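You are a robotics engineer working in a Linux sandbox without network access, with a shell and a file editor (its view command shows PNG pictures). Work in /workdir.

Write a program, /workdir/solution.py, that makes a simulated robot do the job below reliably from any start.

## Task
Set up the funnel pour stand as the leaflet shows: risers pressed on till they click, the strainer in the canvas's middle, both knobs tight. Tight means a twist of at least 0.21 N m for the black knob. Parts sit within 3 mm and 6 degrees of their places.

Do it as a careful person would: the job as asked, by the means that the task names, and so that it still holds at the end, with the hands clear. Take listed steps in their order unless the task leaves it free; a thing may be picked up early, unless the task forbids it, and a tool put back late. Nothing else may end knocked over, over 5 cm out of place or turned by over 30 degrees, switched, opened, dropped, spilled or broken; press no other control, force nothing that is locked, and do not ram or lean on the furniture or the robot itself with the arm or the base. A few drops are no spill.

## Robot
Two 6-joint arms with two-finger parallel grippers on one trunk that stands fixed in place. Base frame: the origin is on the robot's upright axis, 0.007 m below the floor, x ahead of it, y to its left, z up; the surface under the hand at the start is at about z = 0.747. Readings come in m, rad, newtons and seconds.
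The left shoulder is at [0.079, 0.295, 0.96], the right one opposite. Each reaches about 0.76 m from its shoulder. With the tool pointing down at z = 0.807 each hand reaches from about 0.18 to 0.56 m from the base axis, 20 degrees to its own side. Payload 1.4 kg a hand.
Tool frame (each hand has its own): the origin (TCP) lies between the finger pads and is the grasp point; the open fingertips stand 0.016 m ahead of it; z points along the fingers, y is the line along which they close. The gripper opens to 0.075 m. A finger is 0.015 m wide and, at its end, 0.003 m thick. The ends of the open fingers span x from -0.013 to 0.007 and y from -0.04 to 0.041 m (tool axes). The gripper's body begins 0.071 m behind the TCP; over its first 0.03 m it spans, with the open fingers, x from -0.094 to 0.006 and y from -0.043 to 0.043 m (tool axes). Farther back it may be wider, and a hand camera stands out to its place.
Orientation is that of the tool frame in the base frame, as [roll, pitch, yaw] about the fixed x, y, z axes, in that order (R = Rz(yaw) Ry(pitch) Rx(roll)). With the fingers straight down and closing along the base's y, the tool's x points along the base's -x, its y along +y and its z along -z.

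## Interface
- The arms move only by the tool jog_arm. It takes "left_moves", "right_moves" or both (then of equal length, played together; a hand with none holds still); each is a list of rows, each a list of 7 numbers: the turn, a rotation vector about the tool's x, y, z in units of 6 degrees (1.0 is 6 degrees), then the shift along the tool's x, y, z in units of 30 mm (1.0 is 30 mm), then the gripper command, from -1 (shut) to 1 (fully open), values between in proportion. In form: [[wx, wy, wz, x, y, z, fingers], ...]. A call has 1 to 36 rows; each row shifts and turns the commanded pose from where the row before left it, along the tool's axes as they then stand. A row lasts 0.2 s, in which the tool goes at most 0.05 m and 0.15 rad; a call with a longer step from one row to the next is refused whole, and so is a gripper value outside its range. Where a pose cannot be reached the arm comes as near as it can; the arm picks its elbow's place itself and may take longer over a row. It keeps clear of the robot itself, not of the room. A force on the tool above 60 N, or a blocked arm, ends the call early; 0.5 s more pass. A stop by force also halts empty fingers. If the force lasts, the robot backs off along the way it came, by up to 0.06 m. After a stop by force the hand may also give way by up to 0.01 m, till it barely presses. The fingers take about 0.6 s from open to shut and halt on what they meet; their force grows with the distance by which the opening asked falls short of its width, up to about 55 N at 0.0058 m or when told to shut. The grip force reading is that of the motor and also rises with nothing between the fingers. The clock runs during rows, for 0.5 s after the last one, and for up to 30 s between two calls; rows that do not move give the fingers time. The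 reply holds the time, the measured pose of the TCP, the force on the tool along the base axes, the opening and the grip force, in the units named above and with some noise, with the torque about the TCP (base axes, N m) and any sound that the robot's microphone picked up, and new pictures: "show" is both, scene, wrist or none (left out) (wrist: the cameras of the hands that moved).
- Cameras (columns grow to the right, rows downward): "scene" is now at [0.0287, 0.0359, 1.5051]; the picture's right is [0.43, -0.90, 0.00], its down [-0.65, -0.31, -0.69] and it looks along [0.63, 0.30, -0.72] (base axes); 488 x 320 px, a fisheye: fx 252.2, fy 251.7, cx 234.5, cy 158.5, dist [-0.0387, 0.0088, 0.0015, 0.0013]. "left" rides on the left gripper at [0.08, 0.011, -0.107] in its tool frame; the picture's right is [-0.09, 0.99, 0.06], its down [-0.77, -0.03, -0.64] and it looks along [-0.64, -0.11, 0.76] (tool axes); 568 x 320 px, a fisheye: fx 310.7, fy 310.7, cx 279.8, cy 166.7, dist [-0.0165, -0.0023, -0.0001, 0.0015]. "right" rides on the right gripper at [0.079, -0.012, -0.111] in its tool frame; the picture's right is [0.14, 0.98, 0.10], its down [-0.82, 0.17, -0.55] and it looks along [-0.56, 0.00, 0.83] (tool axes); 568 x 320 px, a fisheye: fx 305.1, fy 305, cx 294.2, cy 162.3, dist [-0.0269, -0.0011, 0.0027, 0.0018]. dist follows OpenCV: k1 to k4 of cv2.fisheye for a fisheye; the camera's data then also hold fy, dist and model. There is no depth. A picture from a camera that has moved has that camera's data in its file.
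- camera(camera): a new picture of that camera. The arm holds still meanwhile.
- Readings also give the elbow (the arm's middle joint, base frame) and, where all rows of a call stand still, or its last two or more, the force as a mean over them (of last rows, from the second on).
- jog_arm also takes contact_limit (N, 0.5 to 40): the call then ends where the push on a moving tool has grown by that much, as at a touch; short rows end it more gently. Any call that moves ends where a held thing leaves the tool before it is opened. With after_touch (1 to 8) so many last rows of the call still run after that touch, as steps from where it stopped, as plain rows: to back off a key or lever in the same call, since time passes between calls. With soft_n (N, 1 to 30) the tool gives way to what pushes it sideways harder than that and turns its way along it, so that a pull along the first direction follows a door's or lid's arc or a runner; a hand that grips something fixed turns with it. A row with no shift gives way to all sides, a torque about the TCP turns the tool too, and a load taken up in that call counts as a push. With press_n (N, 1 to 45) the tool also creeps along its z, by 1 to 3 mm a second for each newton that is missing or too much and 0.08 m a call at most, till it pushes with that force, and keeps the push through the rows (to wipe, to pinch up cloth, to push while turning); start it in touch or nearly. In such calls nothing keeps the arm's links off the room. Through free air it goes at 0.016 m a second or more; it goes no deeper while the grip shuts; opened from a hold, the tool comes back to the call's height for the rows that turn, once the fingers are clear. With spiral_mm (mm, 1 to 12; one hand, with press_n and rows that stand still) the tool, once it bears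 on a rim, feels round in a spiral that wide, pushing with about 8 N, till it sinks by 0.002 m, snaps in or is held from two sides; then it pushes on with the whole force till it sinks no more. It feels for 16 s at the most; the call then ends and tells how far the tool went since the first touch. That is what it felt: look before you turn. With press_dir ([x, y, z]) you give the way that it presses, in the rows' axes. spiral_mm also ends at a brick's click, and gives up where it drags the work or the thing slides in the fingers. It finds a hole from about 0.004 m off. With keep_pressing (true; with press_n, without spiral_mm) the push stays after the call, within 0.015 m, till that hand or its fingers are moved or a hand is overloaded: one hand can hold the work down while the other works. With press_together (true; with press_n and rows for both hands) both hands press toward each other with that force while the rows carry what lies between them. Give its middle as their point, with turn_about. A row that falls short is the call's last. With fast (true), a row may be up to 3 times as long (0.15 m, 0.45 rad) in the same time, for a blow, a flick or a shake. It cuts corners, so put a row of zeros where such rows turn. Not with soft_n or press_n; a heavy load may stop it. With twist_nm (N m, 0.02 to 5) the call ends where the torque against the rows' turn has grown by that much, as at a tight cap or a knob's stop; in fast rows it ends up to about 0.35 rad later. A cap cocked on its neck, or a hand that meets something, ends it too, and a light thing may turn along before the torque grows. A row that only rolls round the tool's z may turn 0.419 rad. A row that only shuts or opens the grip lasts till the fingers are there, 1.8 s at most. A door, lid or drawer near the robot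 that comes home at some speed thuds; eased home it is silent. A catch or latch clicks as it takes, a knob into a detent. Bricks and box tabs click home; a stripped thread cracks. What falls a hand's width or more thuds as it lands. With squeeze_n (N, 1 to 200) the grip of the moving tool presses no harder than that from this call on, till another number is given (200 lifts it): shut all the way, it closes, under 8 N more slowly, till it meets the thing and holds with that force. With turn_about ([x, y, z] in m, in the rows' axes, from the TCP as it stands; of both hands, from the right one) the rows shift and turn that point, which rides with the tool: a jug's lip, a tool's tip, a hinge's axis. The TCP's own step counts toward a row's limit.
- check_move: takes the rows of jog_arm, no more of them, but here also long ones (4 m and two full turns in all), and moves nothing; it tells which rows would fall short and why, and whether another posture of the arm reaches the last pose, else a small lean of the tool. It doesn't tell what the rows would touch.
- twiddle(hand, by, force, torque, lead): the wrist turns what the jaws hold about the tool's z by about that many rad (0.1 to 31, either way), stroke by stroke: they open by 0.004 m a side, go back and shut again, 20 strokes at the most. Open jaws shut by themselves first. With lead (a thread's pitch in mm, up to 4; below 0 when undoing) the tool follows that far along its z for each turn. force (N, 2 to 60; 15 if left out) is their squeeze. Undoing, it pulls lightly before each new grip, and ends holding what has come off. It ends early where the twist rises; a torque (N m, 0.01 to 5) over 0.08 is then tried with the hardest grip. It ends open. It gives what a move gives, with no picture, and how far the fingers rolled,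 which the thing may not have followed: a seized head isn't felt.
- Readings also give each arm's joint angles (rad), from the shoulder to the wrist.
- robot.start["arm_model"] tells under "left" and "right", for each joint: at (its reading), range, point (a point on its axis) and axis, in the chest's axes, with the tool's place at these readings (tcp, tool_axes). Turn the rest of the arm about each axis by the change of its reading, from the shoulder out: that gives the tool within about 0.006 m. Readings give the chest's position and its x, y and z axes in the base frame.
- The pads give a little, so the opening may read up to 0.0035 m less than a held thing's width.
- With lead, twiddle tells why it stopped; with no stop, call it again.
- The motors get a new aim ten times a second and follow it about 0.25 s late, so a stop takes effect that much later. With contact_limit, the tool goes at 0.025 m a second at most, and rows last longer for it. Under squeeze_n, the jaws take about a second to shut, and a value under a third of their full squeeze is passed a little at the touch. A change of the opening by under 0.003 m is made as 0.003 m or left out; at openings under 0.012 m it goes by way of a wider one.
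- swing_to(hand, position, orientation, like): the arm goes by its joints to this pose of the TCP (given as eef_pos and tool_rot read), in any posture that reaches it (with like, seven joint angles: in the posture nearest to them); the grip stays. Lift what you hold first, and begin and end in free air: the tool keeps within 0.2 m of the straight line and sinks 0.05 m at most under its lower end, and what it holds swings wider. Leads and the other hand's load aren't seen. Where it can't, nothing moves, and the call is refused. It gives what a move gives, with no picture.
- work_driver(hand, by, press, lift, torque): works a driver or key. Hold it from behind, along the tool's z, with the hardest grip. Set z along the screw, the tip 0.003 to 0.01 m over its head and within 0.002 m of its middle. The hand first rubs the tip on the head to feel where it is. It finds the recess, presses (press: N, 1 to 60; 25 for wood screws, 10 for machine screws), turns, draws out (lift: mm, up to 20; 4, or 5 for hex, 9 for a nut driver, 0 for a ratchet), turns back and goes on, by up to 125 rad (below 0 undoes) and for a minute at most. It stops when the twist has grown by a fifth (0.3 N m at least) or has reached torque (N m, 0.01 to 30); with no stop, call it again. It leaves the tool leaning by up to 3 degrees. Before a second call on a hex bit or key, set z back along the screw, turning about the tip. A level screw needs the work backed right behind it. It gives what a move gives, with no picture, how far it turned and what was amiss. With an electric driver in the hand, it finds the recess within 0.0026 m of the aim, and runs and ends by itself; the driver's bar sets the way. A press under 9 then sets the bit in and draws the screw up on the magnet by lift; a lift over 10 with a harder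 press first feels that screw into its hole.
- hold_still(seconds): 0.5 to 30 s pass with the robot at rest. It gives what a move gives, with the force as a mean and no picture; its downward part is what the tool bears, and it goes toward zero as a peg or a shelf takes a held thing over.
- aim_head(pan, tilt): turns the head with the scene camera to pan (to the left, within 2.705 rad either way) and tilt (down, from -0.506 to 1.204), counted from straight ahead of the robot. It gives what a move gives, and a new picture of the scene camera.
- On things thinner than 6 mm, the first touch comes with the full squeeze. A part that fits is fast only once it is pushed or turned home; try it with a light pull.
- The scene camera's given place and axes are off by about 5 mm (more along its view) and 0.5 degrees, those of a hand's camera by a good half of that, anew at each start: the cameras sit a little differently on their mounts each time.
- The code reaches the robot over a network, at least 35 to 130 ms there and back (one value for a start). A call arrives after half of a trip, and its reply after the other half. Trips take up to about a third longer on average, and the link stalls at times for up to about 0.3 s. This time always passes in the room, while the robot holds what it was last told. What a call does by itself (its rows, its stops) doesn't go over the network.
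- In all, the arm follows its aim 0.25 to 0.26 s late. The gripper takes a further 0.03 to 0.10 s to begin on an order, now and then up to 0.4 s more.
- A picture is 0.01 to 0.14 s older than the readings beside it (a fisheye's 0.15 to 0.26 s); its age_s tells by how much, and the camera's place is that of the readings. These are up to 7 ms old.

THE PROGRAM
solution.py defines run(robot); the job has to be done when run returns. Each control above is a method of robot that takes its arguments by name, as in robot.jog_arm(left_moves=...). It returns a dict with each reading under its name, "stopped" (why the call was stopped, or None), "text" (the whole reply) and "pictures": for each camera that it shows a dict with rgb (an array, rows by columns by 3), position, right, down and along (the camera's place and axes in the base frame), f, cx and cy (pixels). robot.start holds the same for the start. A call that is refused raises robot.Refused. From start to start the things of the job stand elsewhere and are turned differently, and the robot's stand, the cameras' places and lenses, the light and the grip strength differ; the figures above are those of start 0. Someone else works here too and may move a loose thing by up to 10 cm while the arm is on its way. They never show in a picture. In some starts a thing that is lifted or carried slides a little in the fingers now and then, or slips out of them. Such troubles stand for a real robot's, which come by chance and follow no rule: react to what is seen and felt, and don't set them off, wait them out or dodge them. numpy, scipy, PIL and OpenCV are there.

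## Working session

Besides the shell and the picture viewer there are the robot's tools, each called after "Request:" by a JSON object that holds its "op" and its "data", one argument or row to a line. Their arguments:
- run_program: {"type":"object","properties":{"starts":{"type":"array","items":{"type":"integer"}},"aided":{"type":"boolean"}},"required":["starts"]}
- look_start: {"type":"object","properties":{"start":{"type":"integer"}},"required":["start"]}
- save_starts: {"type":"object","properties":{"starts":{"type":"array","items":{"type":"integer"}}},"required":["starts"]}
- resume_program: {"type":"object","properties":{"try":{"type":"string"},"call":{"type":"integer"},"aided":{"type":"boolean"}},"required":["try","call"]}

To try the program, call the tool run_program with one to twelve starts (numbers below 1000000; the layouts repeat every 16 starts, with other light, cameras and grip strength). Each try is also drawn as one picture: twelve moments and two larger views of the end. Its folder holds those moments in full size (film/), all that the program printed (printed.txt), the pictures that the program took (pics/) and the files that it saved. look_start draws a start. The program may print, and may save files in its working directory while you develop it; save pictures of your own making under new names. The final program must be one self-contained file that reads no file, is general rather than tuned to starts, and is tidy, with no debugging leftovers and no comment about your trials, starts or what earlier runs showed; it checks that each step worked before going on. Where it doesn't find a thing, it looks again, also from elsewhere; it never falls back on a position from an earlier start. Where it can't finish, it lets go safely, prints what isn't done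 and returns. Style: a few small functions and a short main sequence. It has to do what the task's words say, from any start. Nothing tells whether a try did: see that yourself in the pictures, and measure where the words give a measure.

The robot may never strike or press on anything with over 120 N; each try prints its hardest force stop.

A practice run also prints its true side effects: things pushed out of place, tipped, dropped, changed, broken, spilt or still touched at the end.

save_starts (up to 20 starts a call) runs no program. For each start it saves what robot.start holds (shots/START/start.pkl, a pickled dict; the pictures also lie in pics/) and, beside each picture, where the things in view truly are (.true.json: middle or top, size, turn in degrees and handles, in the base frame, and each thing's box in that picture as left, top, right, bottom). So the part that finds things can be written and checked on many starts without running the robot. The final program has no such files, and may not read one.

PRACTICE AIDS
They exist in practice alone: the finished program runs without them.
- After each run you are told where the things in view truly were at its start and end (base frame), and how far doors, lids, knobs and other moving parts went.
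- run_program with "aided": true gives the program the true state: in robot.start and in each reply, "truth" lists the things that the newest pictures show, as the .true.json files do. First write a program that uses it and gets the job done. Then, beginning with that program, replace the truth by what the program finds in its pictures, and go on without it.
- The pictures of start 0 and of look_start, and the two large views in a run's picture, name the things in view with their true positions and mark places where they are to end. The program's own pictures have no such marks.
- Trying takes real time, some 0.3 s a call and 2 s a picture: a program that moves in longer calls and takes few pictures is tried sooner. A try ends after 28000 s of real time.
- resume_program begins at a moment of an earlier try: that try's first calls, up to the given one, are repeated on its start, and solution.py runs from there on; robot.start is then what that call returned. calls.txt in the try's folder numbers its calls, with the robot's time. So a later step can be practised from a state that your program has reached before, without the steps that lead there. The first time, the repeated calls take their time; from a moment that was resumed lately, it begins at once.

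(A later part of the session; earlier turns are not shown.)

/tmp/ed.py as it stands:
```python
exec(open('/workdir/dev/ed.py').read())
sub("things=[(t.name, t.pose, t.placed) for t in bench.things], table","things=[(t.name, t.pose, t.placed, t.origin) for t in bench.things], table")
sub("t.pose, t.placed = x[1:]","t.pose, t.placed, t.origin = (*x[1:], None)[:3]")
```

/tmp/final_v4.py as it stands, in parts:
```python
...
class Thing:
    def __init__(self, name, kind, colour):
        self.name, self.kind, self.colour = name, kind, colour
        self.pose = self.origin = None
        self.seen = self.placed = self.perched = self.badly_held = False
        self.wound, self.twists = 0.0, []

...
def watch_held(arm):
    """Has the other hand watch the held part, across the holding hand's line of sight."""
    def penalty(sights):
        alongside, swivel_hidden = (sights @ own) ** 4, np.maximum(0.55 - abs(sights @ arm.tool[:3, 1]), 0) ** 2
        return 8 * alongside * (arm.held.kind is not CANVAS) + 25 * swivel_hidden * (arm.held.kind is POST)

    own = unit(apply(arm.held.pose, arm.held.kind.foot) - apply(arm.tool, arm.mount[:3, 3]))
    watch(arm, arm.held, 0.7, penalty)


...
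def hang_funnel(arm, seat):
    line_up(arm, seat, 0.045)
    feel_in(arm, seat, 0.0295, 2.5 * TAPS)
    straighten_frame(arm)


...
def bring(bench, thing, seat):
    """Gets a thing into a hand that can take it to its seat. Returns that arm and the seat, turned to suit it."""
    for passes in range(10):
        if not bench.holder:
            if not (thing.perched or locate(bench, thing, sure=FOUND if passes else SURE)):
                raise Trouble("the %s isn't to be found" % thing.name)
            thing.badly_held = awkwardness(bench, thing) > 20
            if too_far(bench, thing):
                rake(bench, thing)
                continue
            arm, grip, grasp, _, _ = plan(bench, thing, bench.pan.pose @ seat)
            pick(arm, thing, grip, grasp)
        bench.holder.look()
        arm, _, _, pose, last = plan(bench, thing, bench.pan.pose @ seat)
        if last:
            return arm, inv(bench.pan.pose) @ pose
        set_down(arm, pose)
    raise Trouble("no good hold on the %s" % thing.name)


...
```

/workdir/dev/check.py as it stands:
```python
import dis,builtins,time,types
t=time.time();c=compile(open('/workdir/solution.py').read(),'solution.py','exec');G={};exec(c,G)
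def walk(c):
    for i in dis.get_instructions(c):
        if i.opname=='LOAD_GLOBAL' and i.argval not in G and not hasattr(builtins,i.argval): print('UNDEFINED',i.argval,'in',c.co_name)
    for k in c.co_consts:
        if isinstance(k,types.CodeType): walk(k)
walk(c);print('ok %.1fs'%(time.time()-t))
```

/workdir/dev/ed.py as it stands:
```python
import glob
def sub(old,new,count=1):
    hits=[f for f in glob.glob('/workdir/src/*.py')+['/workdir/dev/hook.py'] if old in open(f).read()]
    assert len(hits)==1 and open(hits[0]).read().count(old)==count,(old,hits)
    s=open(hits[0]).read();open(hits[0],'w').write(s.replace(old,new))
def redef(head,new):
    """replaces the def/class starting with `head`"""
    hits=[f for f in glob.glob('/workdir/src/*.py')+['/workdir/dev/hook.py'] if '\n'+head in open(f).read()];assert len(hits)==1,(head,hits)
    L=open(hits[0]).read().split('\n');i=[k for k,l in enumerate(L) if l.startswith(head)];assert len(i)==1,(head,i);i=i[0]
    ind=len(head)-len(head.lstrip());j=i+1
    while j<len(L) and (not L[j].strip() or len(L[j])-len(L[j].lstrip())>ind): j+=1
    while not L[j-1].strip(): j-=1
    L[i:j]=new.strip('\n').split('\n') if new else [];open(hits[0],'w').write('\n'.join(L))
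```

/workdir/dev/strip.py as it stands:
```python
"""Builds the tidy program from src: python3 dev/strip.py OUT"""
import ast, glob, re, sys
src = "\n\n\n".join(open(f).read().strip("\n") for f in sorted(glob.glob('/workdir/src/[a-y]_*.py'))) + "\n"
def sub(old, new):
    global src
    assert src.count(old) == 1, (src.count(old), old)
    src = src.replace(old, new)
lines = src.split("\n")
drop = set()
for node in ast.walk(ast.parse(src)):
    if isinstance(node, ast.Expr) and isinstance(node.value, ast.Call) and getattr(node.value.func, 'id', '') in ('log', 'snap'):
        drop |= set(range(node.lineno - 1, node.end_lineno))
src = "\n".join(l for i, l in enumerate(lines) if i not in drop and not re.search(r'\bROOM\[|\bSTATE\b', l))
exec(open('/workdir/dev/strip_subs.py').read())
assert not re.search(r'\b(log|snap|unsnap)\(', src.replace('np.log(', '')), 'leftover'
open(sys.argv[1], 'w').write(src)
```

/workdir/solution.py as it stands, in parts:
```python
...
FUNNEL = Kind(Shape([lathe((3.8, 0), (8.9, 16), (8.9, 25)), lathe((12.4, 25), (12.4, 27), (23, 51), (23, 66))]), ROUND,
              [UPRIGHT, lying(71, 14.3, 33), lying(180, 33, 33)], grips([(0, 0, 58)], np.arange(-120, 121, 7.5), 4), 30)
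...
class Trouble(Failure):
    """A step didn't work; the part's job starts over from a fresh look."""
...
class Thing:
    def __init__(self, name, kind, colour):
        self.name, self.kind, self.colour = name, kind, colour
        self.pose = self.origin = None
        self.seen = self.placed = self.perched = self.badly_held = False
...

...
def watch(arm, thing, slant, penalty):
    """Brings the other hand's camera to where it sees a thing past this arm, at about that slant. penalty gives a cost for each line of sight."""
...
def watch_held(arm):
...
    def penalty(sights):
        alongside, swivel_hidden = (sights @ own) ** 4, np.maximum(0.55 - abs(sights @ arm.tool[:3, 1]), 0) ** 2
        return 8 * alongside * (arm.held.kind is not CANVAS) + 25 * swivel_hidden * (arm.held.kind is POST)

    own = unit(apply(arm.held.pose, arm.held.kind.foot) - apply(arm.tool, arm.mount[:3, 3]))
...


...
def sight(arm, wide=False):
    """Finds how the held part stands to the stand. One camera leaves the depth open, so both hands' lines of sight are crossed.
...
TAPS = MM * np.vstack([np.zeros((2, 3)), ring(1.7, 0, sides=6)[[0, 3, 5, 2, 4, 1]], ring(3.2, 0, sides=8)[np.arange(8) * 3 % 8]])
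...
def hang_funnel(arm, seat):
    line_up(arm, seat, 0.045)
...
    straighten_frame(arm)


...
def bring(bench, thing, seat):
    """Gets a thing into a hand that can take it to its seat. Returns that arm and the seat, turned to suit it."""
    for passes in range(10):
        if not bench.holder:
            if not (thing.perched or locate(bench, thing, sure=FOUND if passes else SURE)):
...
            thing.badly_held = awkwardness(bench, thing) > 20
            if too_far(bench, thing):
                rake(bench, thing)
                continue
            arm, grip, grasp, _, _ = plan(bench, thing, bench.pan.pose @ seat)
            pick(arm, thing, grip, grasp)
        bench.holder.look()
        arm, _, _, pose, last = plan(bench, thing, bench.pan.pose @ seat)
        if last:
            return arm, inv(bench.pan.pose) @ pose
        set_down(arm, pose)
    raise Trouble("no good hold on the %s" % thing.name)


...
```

```bash
cd /workdir && python3 - <<'E'
exec(open('dev/ed.py').read())
sub('''                raise Trouble("the %s isn't to be found" % thing.name)''','''                thing.missed += 1
                raise (Trouble if thing.missed < 3 else Failure)("the %s isn't to be found" % thing.name)''')
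sub("self.wound, self.twists = 0.0, []","self.wound, self.twists, self.missed = 0.0, [], 0")
sub("watch(arm, arm.held, 0.7, penalty)","watch(arm, arm.held, 1.2 if arm.held.kind is FUNNEL and arm.bench.setbacks % 2 else 0.7, penalty)")
sub("across the holding hand's line of sight.","across the holding hand's line of sight. A retry looks at a funnel from lower down.")
sub("2.5 * TAPS)","2.5 * TAPS[:8])")
E
python3 dev/strip.py solution.py && python3 dev/check.py; diff /tmp/final_v4.py solution.py; cp solution.py /tmp/final_v5.py; python3 -c "import solution"
```

```text
ok 1.6s
869c869
<         self.wound, self.twists = 0.0, []
---
>         self.wound, self.twists, self.missed = 0.0, [], 0
1359c1359
<     """Has the other hand watch the held part, across the holding hand's line of sight."""
---
>     """Has the other hand watch the held part, across the holding hand's line of sight. A retry looks at a funnel from lower down."""
1365c1365
<     watch(arm, arm.held, 0.7, penalty)
---
>     watch(arm, arm.held, 1.2 if arm.held.kind is FUNNEL and arm.bench.setbacks % 2 else 0.7, penalty)
1719c1719
<     feel_in(arm, seat, 0.0295, 2.5 * TAPS)
---
>     feel_in(arm, seat, 0.0295, 2.5 * TAPS[:8])
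1742c1742,1743
<                 raise Trouble("the %s isn't to be found" % thing.name)
---
>                 thing.missed += 1
>                 raise (Trouble if thing.missed < 3 else Failure)("the %s isn't to be found" % thing.name)
```

Request:
{"op": "run_program", "data": {
  "starts": [240,241,242,243,244,245]
}}

```text
start 240: the program ran to its end; ended at 3169 s after 1692 calls; force stops 0; side effects: none; picture: runs/085_start240/film.png
truly, at the start (base frame, m): drip pan middle [0.502, 0.194, 0.764], turned -89.0 degrees; primed canvas middle [0.49, 0.463, 0.792], turned 92.0 degrees; pink strainer middle [0.385, -0.297, 0.759], turned 6.0 degrees; square post middle [0.297, 0.467, 0.757], turned 98.0 degrees; square post middle [0.368, 0.439, 0.757], turned 109.0 degrees; oak bridge middle [0.304, 0.207, 0.766], turned 100.0 degrees; purple funnel middle [0.641, -0.045, 0.78], turned 94.0 degrees; white funnel middle [0.32, -0.197, 0.78], turned -167.0 degrees; teal funnel middle [0.493, -0.073, 0.761], turned 155.0 degrees; yellow riser middle [0.426, -0.023, 0.762], turned 141.0 degrees; yellow riser middle [0.395, -0.203, 0.762], turned 76.0 degrees; yellow riser middle [0.287, -0.062, 0.762], turned -94.0 degrees; yellow riser middle [0.487, -0.209, 0.762], turned -49.0 degrees; black knob middle [0.3, 0.02, 0.755], turned -145.0 degrees; black knob middle [0.346, -0.016, 0.755], turned 168.0 degrees; wooden trestle middle [0.304, 0.207, 0.754], turned -90.0 degrees
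truly, at the end (base frame, m): drip pan middle [0.502, 0.196, 0.764], turned -89.0 degrees; primed canvas middle [0.502, 0.196, 0.793], turned 1.0 degrees; pink strainer middle [0.502, 0.196, 0.814], turned -24.0 degrees; square post middle [0.503, 0.071, 0.825], turned -91.0 degrees; square post middle [0.5, 0.32, 0.825], turned -91.0 degrees; oak bridge middle [0.502, 0.196, 0.885], turned -89.0 degrees; purple funnel middle [0.501, 0.252, 0.895], turned 137.0 degrees; white funnel middle [0.502, 0.196, 0.895], turned 16.0 degrees; teal funnel middle [0.503, 0.14, 0.895], turned 31.0 degrees; black knob middle [0.503, 0.071, 0.898], turned 8.0 degrees; black knob middle [0.5, 0.32, 0.898], turned -135.0 degrees; wooden rest middle [0.48, 0.46, 0.772], turned -89.0 degrees; wooden trestle middle [0.304, 0.207, 0.754], turned -90.0 degrees
The stand is set up.

start 241: the program ran to its end; ended at 3215 s after 1749 calls; force stops 0; side effects: none; picture: runs/085_start241/film.png
truly, at the start (base frame, m): drip pan middle [0.449, -0.011, 0.755], turned -84.0 degrees; primed canvas middle [0.558, 0.295, 0.783], turned -59.0 degrees; pink strainer middle [0.336, -0.405, 0.75], turned -5.0 degrees; square post middle [0.231, 0.208, 0.748], turned 91.0 degrees; square post middle [0.433, 0.294, 0.748], turned 85.0 degrees; oak bridge middle [0.292, 0.024, 0.757], turned 94.0 degrees; purple funnel middle [0.457, -0.293, 0.771], turned 121.0 degrees; white funnel middle [0.362, -0.317, 0.771], turned -126.0 degrees; teal funnel middle [0.279, -0.271, 0.771], turned -99.0 degrees; yellow riser middle [0.674, -0.313, 0.753], turned 117.0 degrees; yellow riser middle [0.378, -0.241, 0.753], turned 19.0 degrees; yellow riser middle [0.615, -0.202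, 0.753], turned 173.0 degrees; yellow riser middle [0.321, -0.166, 0.753], turned -106.0 degrees; black knob middle [0.279, -0.438, 0.746], turned -90.0 degrees; black knob middle [0.468, -0.424, 0.746], turned -11.0 degrees; wooden trestle middle [0.292, 0.024, 0.745], turned -86.0 degrees
truly, at the end (base frame, m): drip pan middle [0.449, -0.011, 0.755], turned -84.0 degrees; primed canvas middle [0.45, -0.01, 0.785], turned -84.0 degrees; pink strainer middle [0.45, -0.01, 0.806], turned -163.0 degrees; square post middle [0.435, 0.114, 0.817], turned -85.0 degrees; square post middle [0.463, -0.135, 0.817], turned 94.0 degrees; oak bridge middle [0.449, -0.01, 0.876], turned 97.0 degrees; purple funnel middle [0.443, 0.046, 0.886], turned -12.0 degrees; white funnel middle [0.45, -0.01, 0.886], turned 3.0 degrees; teal funnel middle [0.456, -0.065, 0.886], turned -106.0 degrees; yellow riser middle [0.403, 0.026, 0.766], turned -11.0 degrees; yellow riser middle [0.486, 0.036, 0.766], turned -42.0 degrees; black knob middle [0.463, -0.135, 0.889], turned -19.0 degrees; black knob middle [0.435, 0.114, 0.889], turned 91.0 degrees; white box lid flap middle [0.331, 0.804, 0.739], turned to 0.0 degrees (shut 90.0, open 0.0)
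truly, parts that move: white box lid flap turns from 90 (shut) to 0 (open) degrees: 0 at the start, 0 to 0 on the way, 0 at the end
The stand is set up.

start 242: the program ran to its end; ended at 3831 s after 2146 calls; force stops 0; side effects: none; picture: runs/085_start242/film.png
truly, at the start (base frame, m): drip pan middle [0.591, 0.04, 0.766], turned 88.0 degrees; primed canvas middle [0.595, 0.316, 0.794], turned 83.0 degrees; pink strainer middle [0.535, -0.452, 0.762], turned 41.0 degrees; square post middle [0.399, 0.198, 0.759], turned 81.0 degrees; square post middle [0.538, 0.314, 0.759], turned 81.0 degrees; oak bridge middle [0.416, -0.071, 0.768], turned 76.0 degrees; purple funnel middle [0.41, -0.302, 0.782], turned 19.0 degrees; white funnel middle [0.723, -0.313, 0.782], turned -8.0 degrees; teal funnel middle [0.341, -0.282, 0.782], turned -96.0 degrees; yellow riser middle [0.504, -0.305, 0.764], turned 62.0 degrees; yellow riser middle [0.7, -0.214, 0.764], turned -128.0 degrees; yellow riser middle [0.499, -0.378, 0.764], turned -177.0 degrees; yellow riser middle [0.405, -0.43, 0.764], turned -156.0 degrees; black knob middle [0.518, -0.212, 0.757], turned -149.0 degrees; black knob middle [0.325, -0.182, 0.757], turned -24.0 degrees; wooden trestle middle [0.43, -0.064, 0.756], turned -96.0 degrees
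truly, at the end (base frame, m): drip pan middle [0.593, 0.039, 0.766], turned 88.0 degrees; primed canvas middle [0.594, 0.04, 0.796], turned 88.0 degrees; pink strainer middle [0.593, 0.041, 0.817], turned 102.0 degrees; square post middle [0.596, 0.164, 0.828], turned -3.0 degrees; square post middle [0.589, -0.085, 0.828], turned 87.0 degrees; oak bridge middle [0.593, 0.04, 0.887], turned 89.0 degrees; purple funnel middle [0.592, -0.017, 0.897], turned 71.0 degrees; white funnel middle [0.593, 0.039, 0.897], turned -31.0 degrees; teal funnel middle [0.594, 0.096, 0.897], turned -76.0 degrees; black knob middle [0.589, -0.085, 0.9], turned -18.0 degrees; black knob middle [0.596, 0.164, 0.9], turned 124.0 degrees
The stand is set up.

start 243: the program ran to its end; ended at 3176 s after 1822 calls; force stops 0; side effects: none; picture: runs/085_start243/film.png
truly, at the start (base frame, m): drip pan middle [0.42, 0.065, 0.758], turned -91.0 degrees; primed canvas middle [0.39, 0.366, 0.786], turned 74.0 degrees; pink strainer middle [0.333, -0.188, 0.753], turned 27.0 degrees; square post middle [0.276, 0.373, 0.751], turned 85.0 degrees; square post middle [0.326, 0.339, 0.751], turned 93.0 degrees; oak bridge middle [0.27, 0.049, 0.76], turned 90.0 degrees; purple funnel middle [0.353, -0.327, 0.774], turned 63.0 degrees; white funnel middle [0.392, -0.22, 0.755], turned 116.0 degrees; teal funnel middle [0.287, -0.41, 0.774], turned -154.0 degrees; yellow riser middle [0.264, -0.163, 0.756], turned 139.0 degrees; yellow riser middle [0.547, -0.182, 0.756], turned -159.0 degrees; yellow riser middle [0.264, -0.326, 0.756], turned -143.0 degrees; yellow riser middle [0.439, -0.393, 0.756], turned -80.0 degrees; black knob middle [0.238, -0.245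, 0.749], turned 111.0 degrees; black knob middle [0.6, -0.343, 0.749], turned 137.0 degrees; wooden trestle middle [0.27, 0.049, 0.748], turned -90.0 degrees
truly, at the end (base frame, m): drip pan middle [0.418, 0.065, 0.758], turned -91.0 degrees; primed canvas middle [0.419, 0.065, 0.787], turned -1.0 degrees; pink strainer middle [0.418, 0.064, 0.808], turned -125.0 degrees; square post middle [0.42, 0.19, 0.819], turned -93.0 degrees; square post middle [0.416, -0.061, 0.819], turned 88.0 degrees; oak bridge middle [0.418, 0.064, 0.879], turned 89.0 degrees; purple funnel middle [0.419, 0.12, 0.889], turned 174.0 degrees; white funnel middle [0.418, 0.064, 0.889], turned 34.0 degrees; teal funnel middle [0.417, 0.009, 0.889], turned 99.0 degrees; yellow riser middle [0.377, 0.107, 0.768], turned 176.0 degrees; yellow riser middle [0.461, 0.106, 0.768], turned 54.0 degrees; black knob middle [0.42, 0.19, 0.892], turned -148.0 degrees; black knob middle [0.416, -0.061, 0.892], turned -13.0 degrees; wooden rest middle [0.392, 0.353, 0.766], turned -105.0 degrees; white box lid flap middle [0.344, 0.86, 0.742], turned to 0.0 degrees (shut 90.0, open 0.0)
truly, parts that move: white box lid flap turns from 90 (shut) to 0 (open) degrees: 0 at the start, 0 to 0 on the way, 0 at the end
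The stand is set up.

start 244: the program ran to its end; ended at 3153 s after 1736 calls; force stops 0; side effects: none; picture: runs/085_start244/film.png
truly, at the start (base frame, m): drip pan middle [0.543, -0.017, 0.75], turned 83.0 degrees; primed canvas middle [0.704, 0.252, 0.778], turned -161.0 degrees; pink strainer middle [0.307, -0.466, 0.746], turned -124.0 degrees; square post middle [0.363, 0.271, 0.743], turned 63.0 degrees; square post middle [0.486, 0.334, 0.743], turned 70.0 degrees; oak bridge middle [0.376, -0.089, 0.752], turned -78.0 degrees; purple funnel middle [0.624, -0.238, 0.766], turned -16.0 degrees; white funnel middle [0.467, -0.29, 0.766], turned 77.0 degrees; teal funnel middle [0.694, -0.446, 0.766], turned -32.0 degrees; yellow riser middle [0.34, -0.362, 0.748], turned -14.0 degrees; yellow riser middle [0.375, -0.471, 0.748], turned 127.0 degrees; yellow riser middle [0.649, -0.344, 0.748], turned -115.0 degrees; yellow riser middle [0.363, -0.271, 0.748], turned -116.0 degrees; black knob middle [0.457, -0.21, 0.741], turned 65.0 degrees; black knob middle [0.42, -0.352, 0.741], turned 145.0 degrees; wooden trestle middle [0.373, -0.072, 0.74], turned -85.0 degrees
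truly, at the end (base frame, m): drip pan middle [0.543, -0.017, 0.75], turned 82.0 degrees; primed canvas middle [0.542, -0.016, 0.78], turned 172.0 degrees; pink strainer middle [0.542, -0.017, 0.801], turned 81.0 degrees; square post middle [0.559, 0.107, 0.812], turned -10.0 degrees; square post middle [0.527, -0.141, 0.812], turned 81.0 degrees; oak bridge middle [0.543, -0.017, 0.871], turned -97.0 degrees; purple funnel middle [0.537, -0.072, 0.881], turned 8.0 degrees; white funnel middle [0.543, -0.017, 0.881], turned -159.0 degrees; teal funnel middle [0.55, 0.038, 0.881], turned 20.0 degrees; black knob middle [0.528, -0.141, 0.884], turned -121.0 degrees; black knob middle [0.56, 0.107, 0.884], turned 111.0 degrees
The stand is set up.

start 245: the program ran to its end; ended at 2869 s after 1594 calls; force stops 0; side effects: none; picture: runs/085_start245/film.png
truly, at the start (base frame, m): drip pan middle [0.45, 0.048, 0.752], turned -83.0 degrees; primed canvas middle [0.511, 0.386, 0.78], turned 164.0 degrees; pink strainer middle [0.346, -0.363, 0.748], turned -39.0 degrees; square post middle [0.224, 0.36, 0.745], turned 76.0 degrees; square post middle [0.348, 0.323, 0.745], turned 47.0 degrees; oak bridge middle [0.276, 0.05, 0.754], turned 94.0 degrees; purple funnel middle [0.252, -0.397, 0.768], turned -138.0 degrees; white funnel middle [0.224, -0.216, 0.768], turned 18.0 degrees; teal funnel middle [0.581, -0.231, 0.768], turned 170.0 degrees; yellow riser middle [0.332, -0.298, 0.75], turned 49.0 degrees; yellow riser middle [0.204, -0.013, 0.75], turned 64.0 degrees; yellow riser middle [0.203, -0.306, 0.75], turned -150.0 degrees; yellow riser middle [0.331, -0.167, 0.75], turned 153.0 degrees; black knob middle [0.257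, -0.141, 0.743], turned -47.0 degrees; black knob middle [0.193, -0.105, 0.743], turned 54.0 degrees; wooden trestle middle [0.273, 0.068, 0.742], turned -91.0 degrees
truly, at the end (base frame, m): drip pan middle [0.454, 0.048, 0.752], turned -83.0 degrees; primed canvas middle [0.455, 0.048, 0.782], turned 97.0 degrees; pink strainer middle [0.456, 0.048, 0.803], turned 175.0 degrees; square post middle [0.438, 0.172, 0.814], turned -84.0 degrees; square post middle [0.469, -0.076, 0.814], turned 95.0 degrees; oak bridge middle [0.455, 0.048, 0.873], turned 97.0 degrees; purple funnel middle [0.448, 0.104, 0.883], turned 126.0 degrees; white funnel middle [0.455, 0.048, 0.883], turned -20.0 degrees; teal funnel middle [0.463, -0.009, 0.883], turned -157.0 degrees; yellow riser middle [0.407, 0.084, 0.763], turned -41.0 degrees; yellow riser middle [0.491, 0.095, 0.763], turned 128.0 degrees; black knob middle [0.469, -0.076, 0.886], turned 29.0 degrees; black knob middle [0.438, 0.172, 0.886], turned 3.0 degrees; wooden rest middle [0.497, 0.367, 0.76], turned -104.0 degrees; white box lid flap middle [0.334, 0.86, 0.736], turned to 0.0 degrees (shut 90.0, open 0.0)
truly, parts that move: white box lid flap turns from 90 (shut) to 0 (open) degrees: 0 at the start, 0 to 0 on the way, 0 at the end
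The stand is set up.
```

```bash
cd /workdir && head -c 900 dev/fin.py; ls runs/085_start240 | head
```

```text
import glob,re,sys
for d in sorted(glob.glob('/workdir/runs/%s_start*'%sys.argv[1])):
    o=[]
    for l in open(d+'/log.txt'):
        m=re.search(r'(DONE [a-z]+|tight|started) .*TRUE \[ *(\S+) +(\S+) +([\d.]+) *\] tilt (\d+)',l)
        if m and 'riser' not in l and 'post' not in l and 'DONE knob' not in l:
            x,y,z=map(float,m.groups()[1:4]);x-=min((0,56,-56,125,-125),key=lambda s:abs(s-x))
            o.append('%s %.1f,%.1f'%(m.group(1).split()[-1][:3],x,y))
    if len(o)>7: print(d[14:],' | '.join(o))
calls.txt
film
film.png
pics
printed.txt
solution.py
```

```bash
cd /workdir && stat -c '%y %n' runs/085_start*/film.png && cmp solution.py runs/085_start245/solution.py && echo same
```

```text
1970-01-01 00:00:00.000000000 +0000 runs/085_start240/film.png
1970-01-01 00:00:00.000000000 +0000 runs/085_start241/film.png
1970-01-01 00:00:00.000000000 +0000 runs/085_start242/film.png
1970-01-01 00:00:00.000000000 +0000 runs/085_start243/film.png
1970-01-01 00:00:00.000000000 +0000 runs/085_start244/film.png
1970-01-01 00:00:00.000000000 +0000 runs/085_start245/film.png
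same
```

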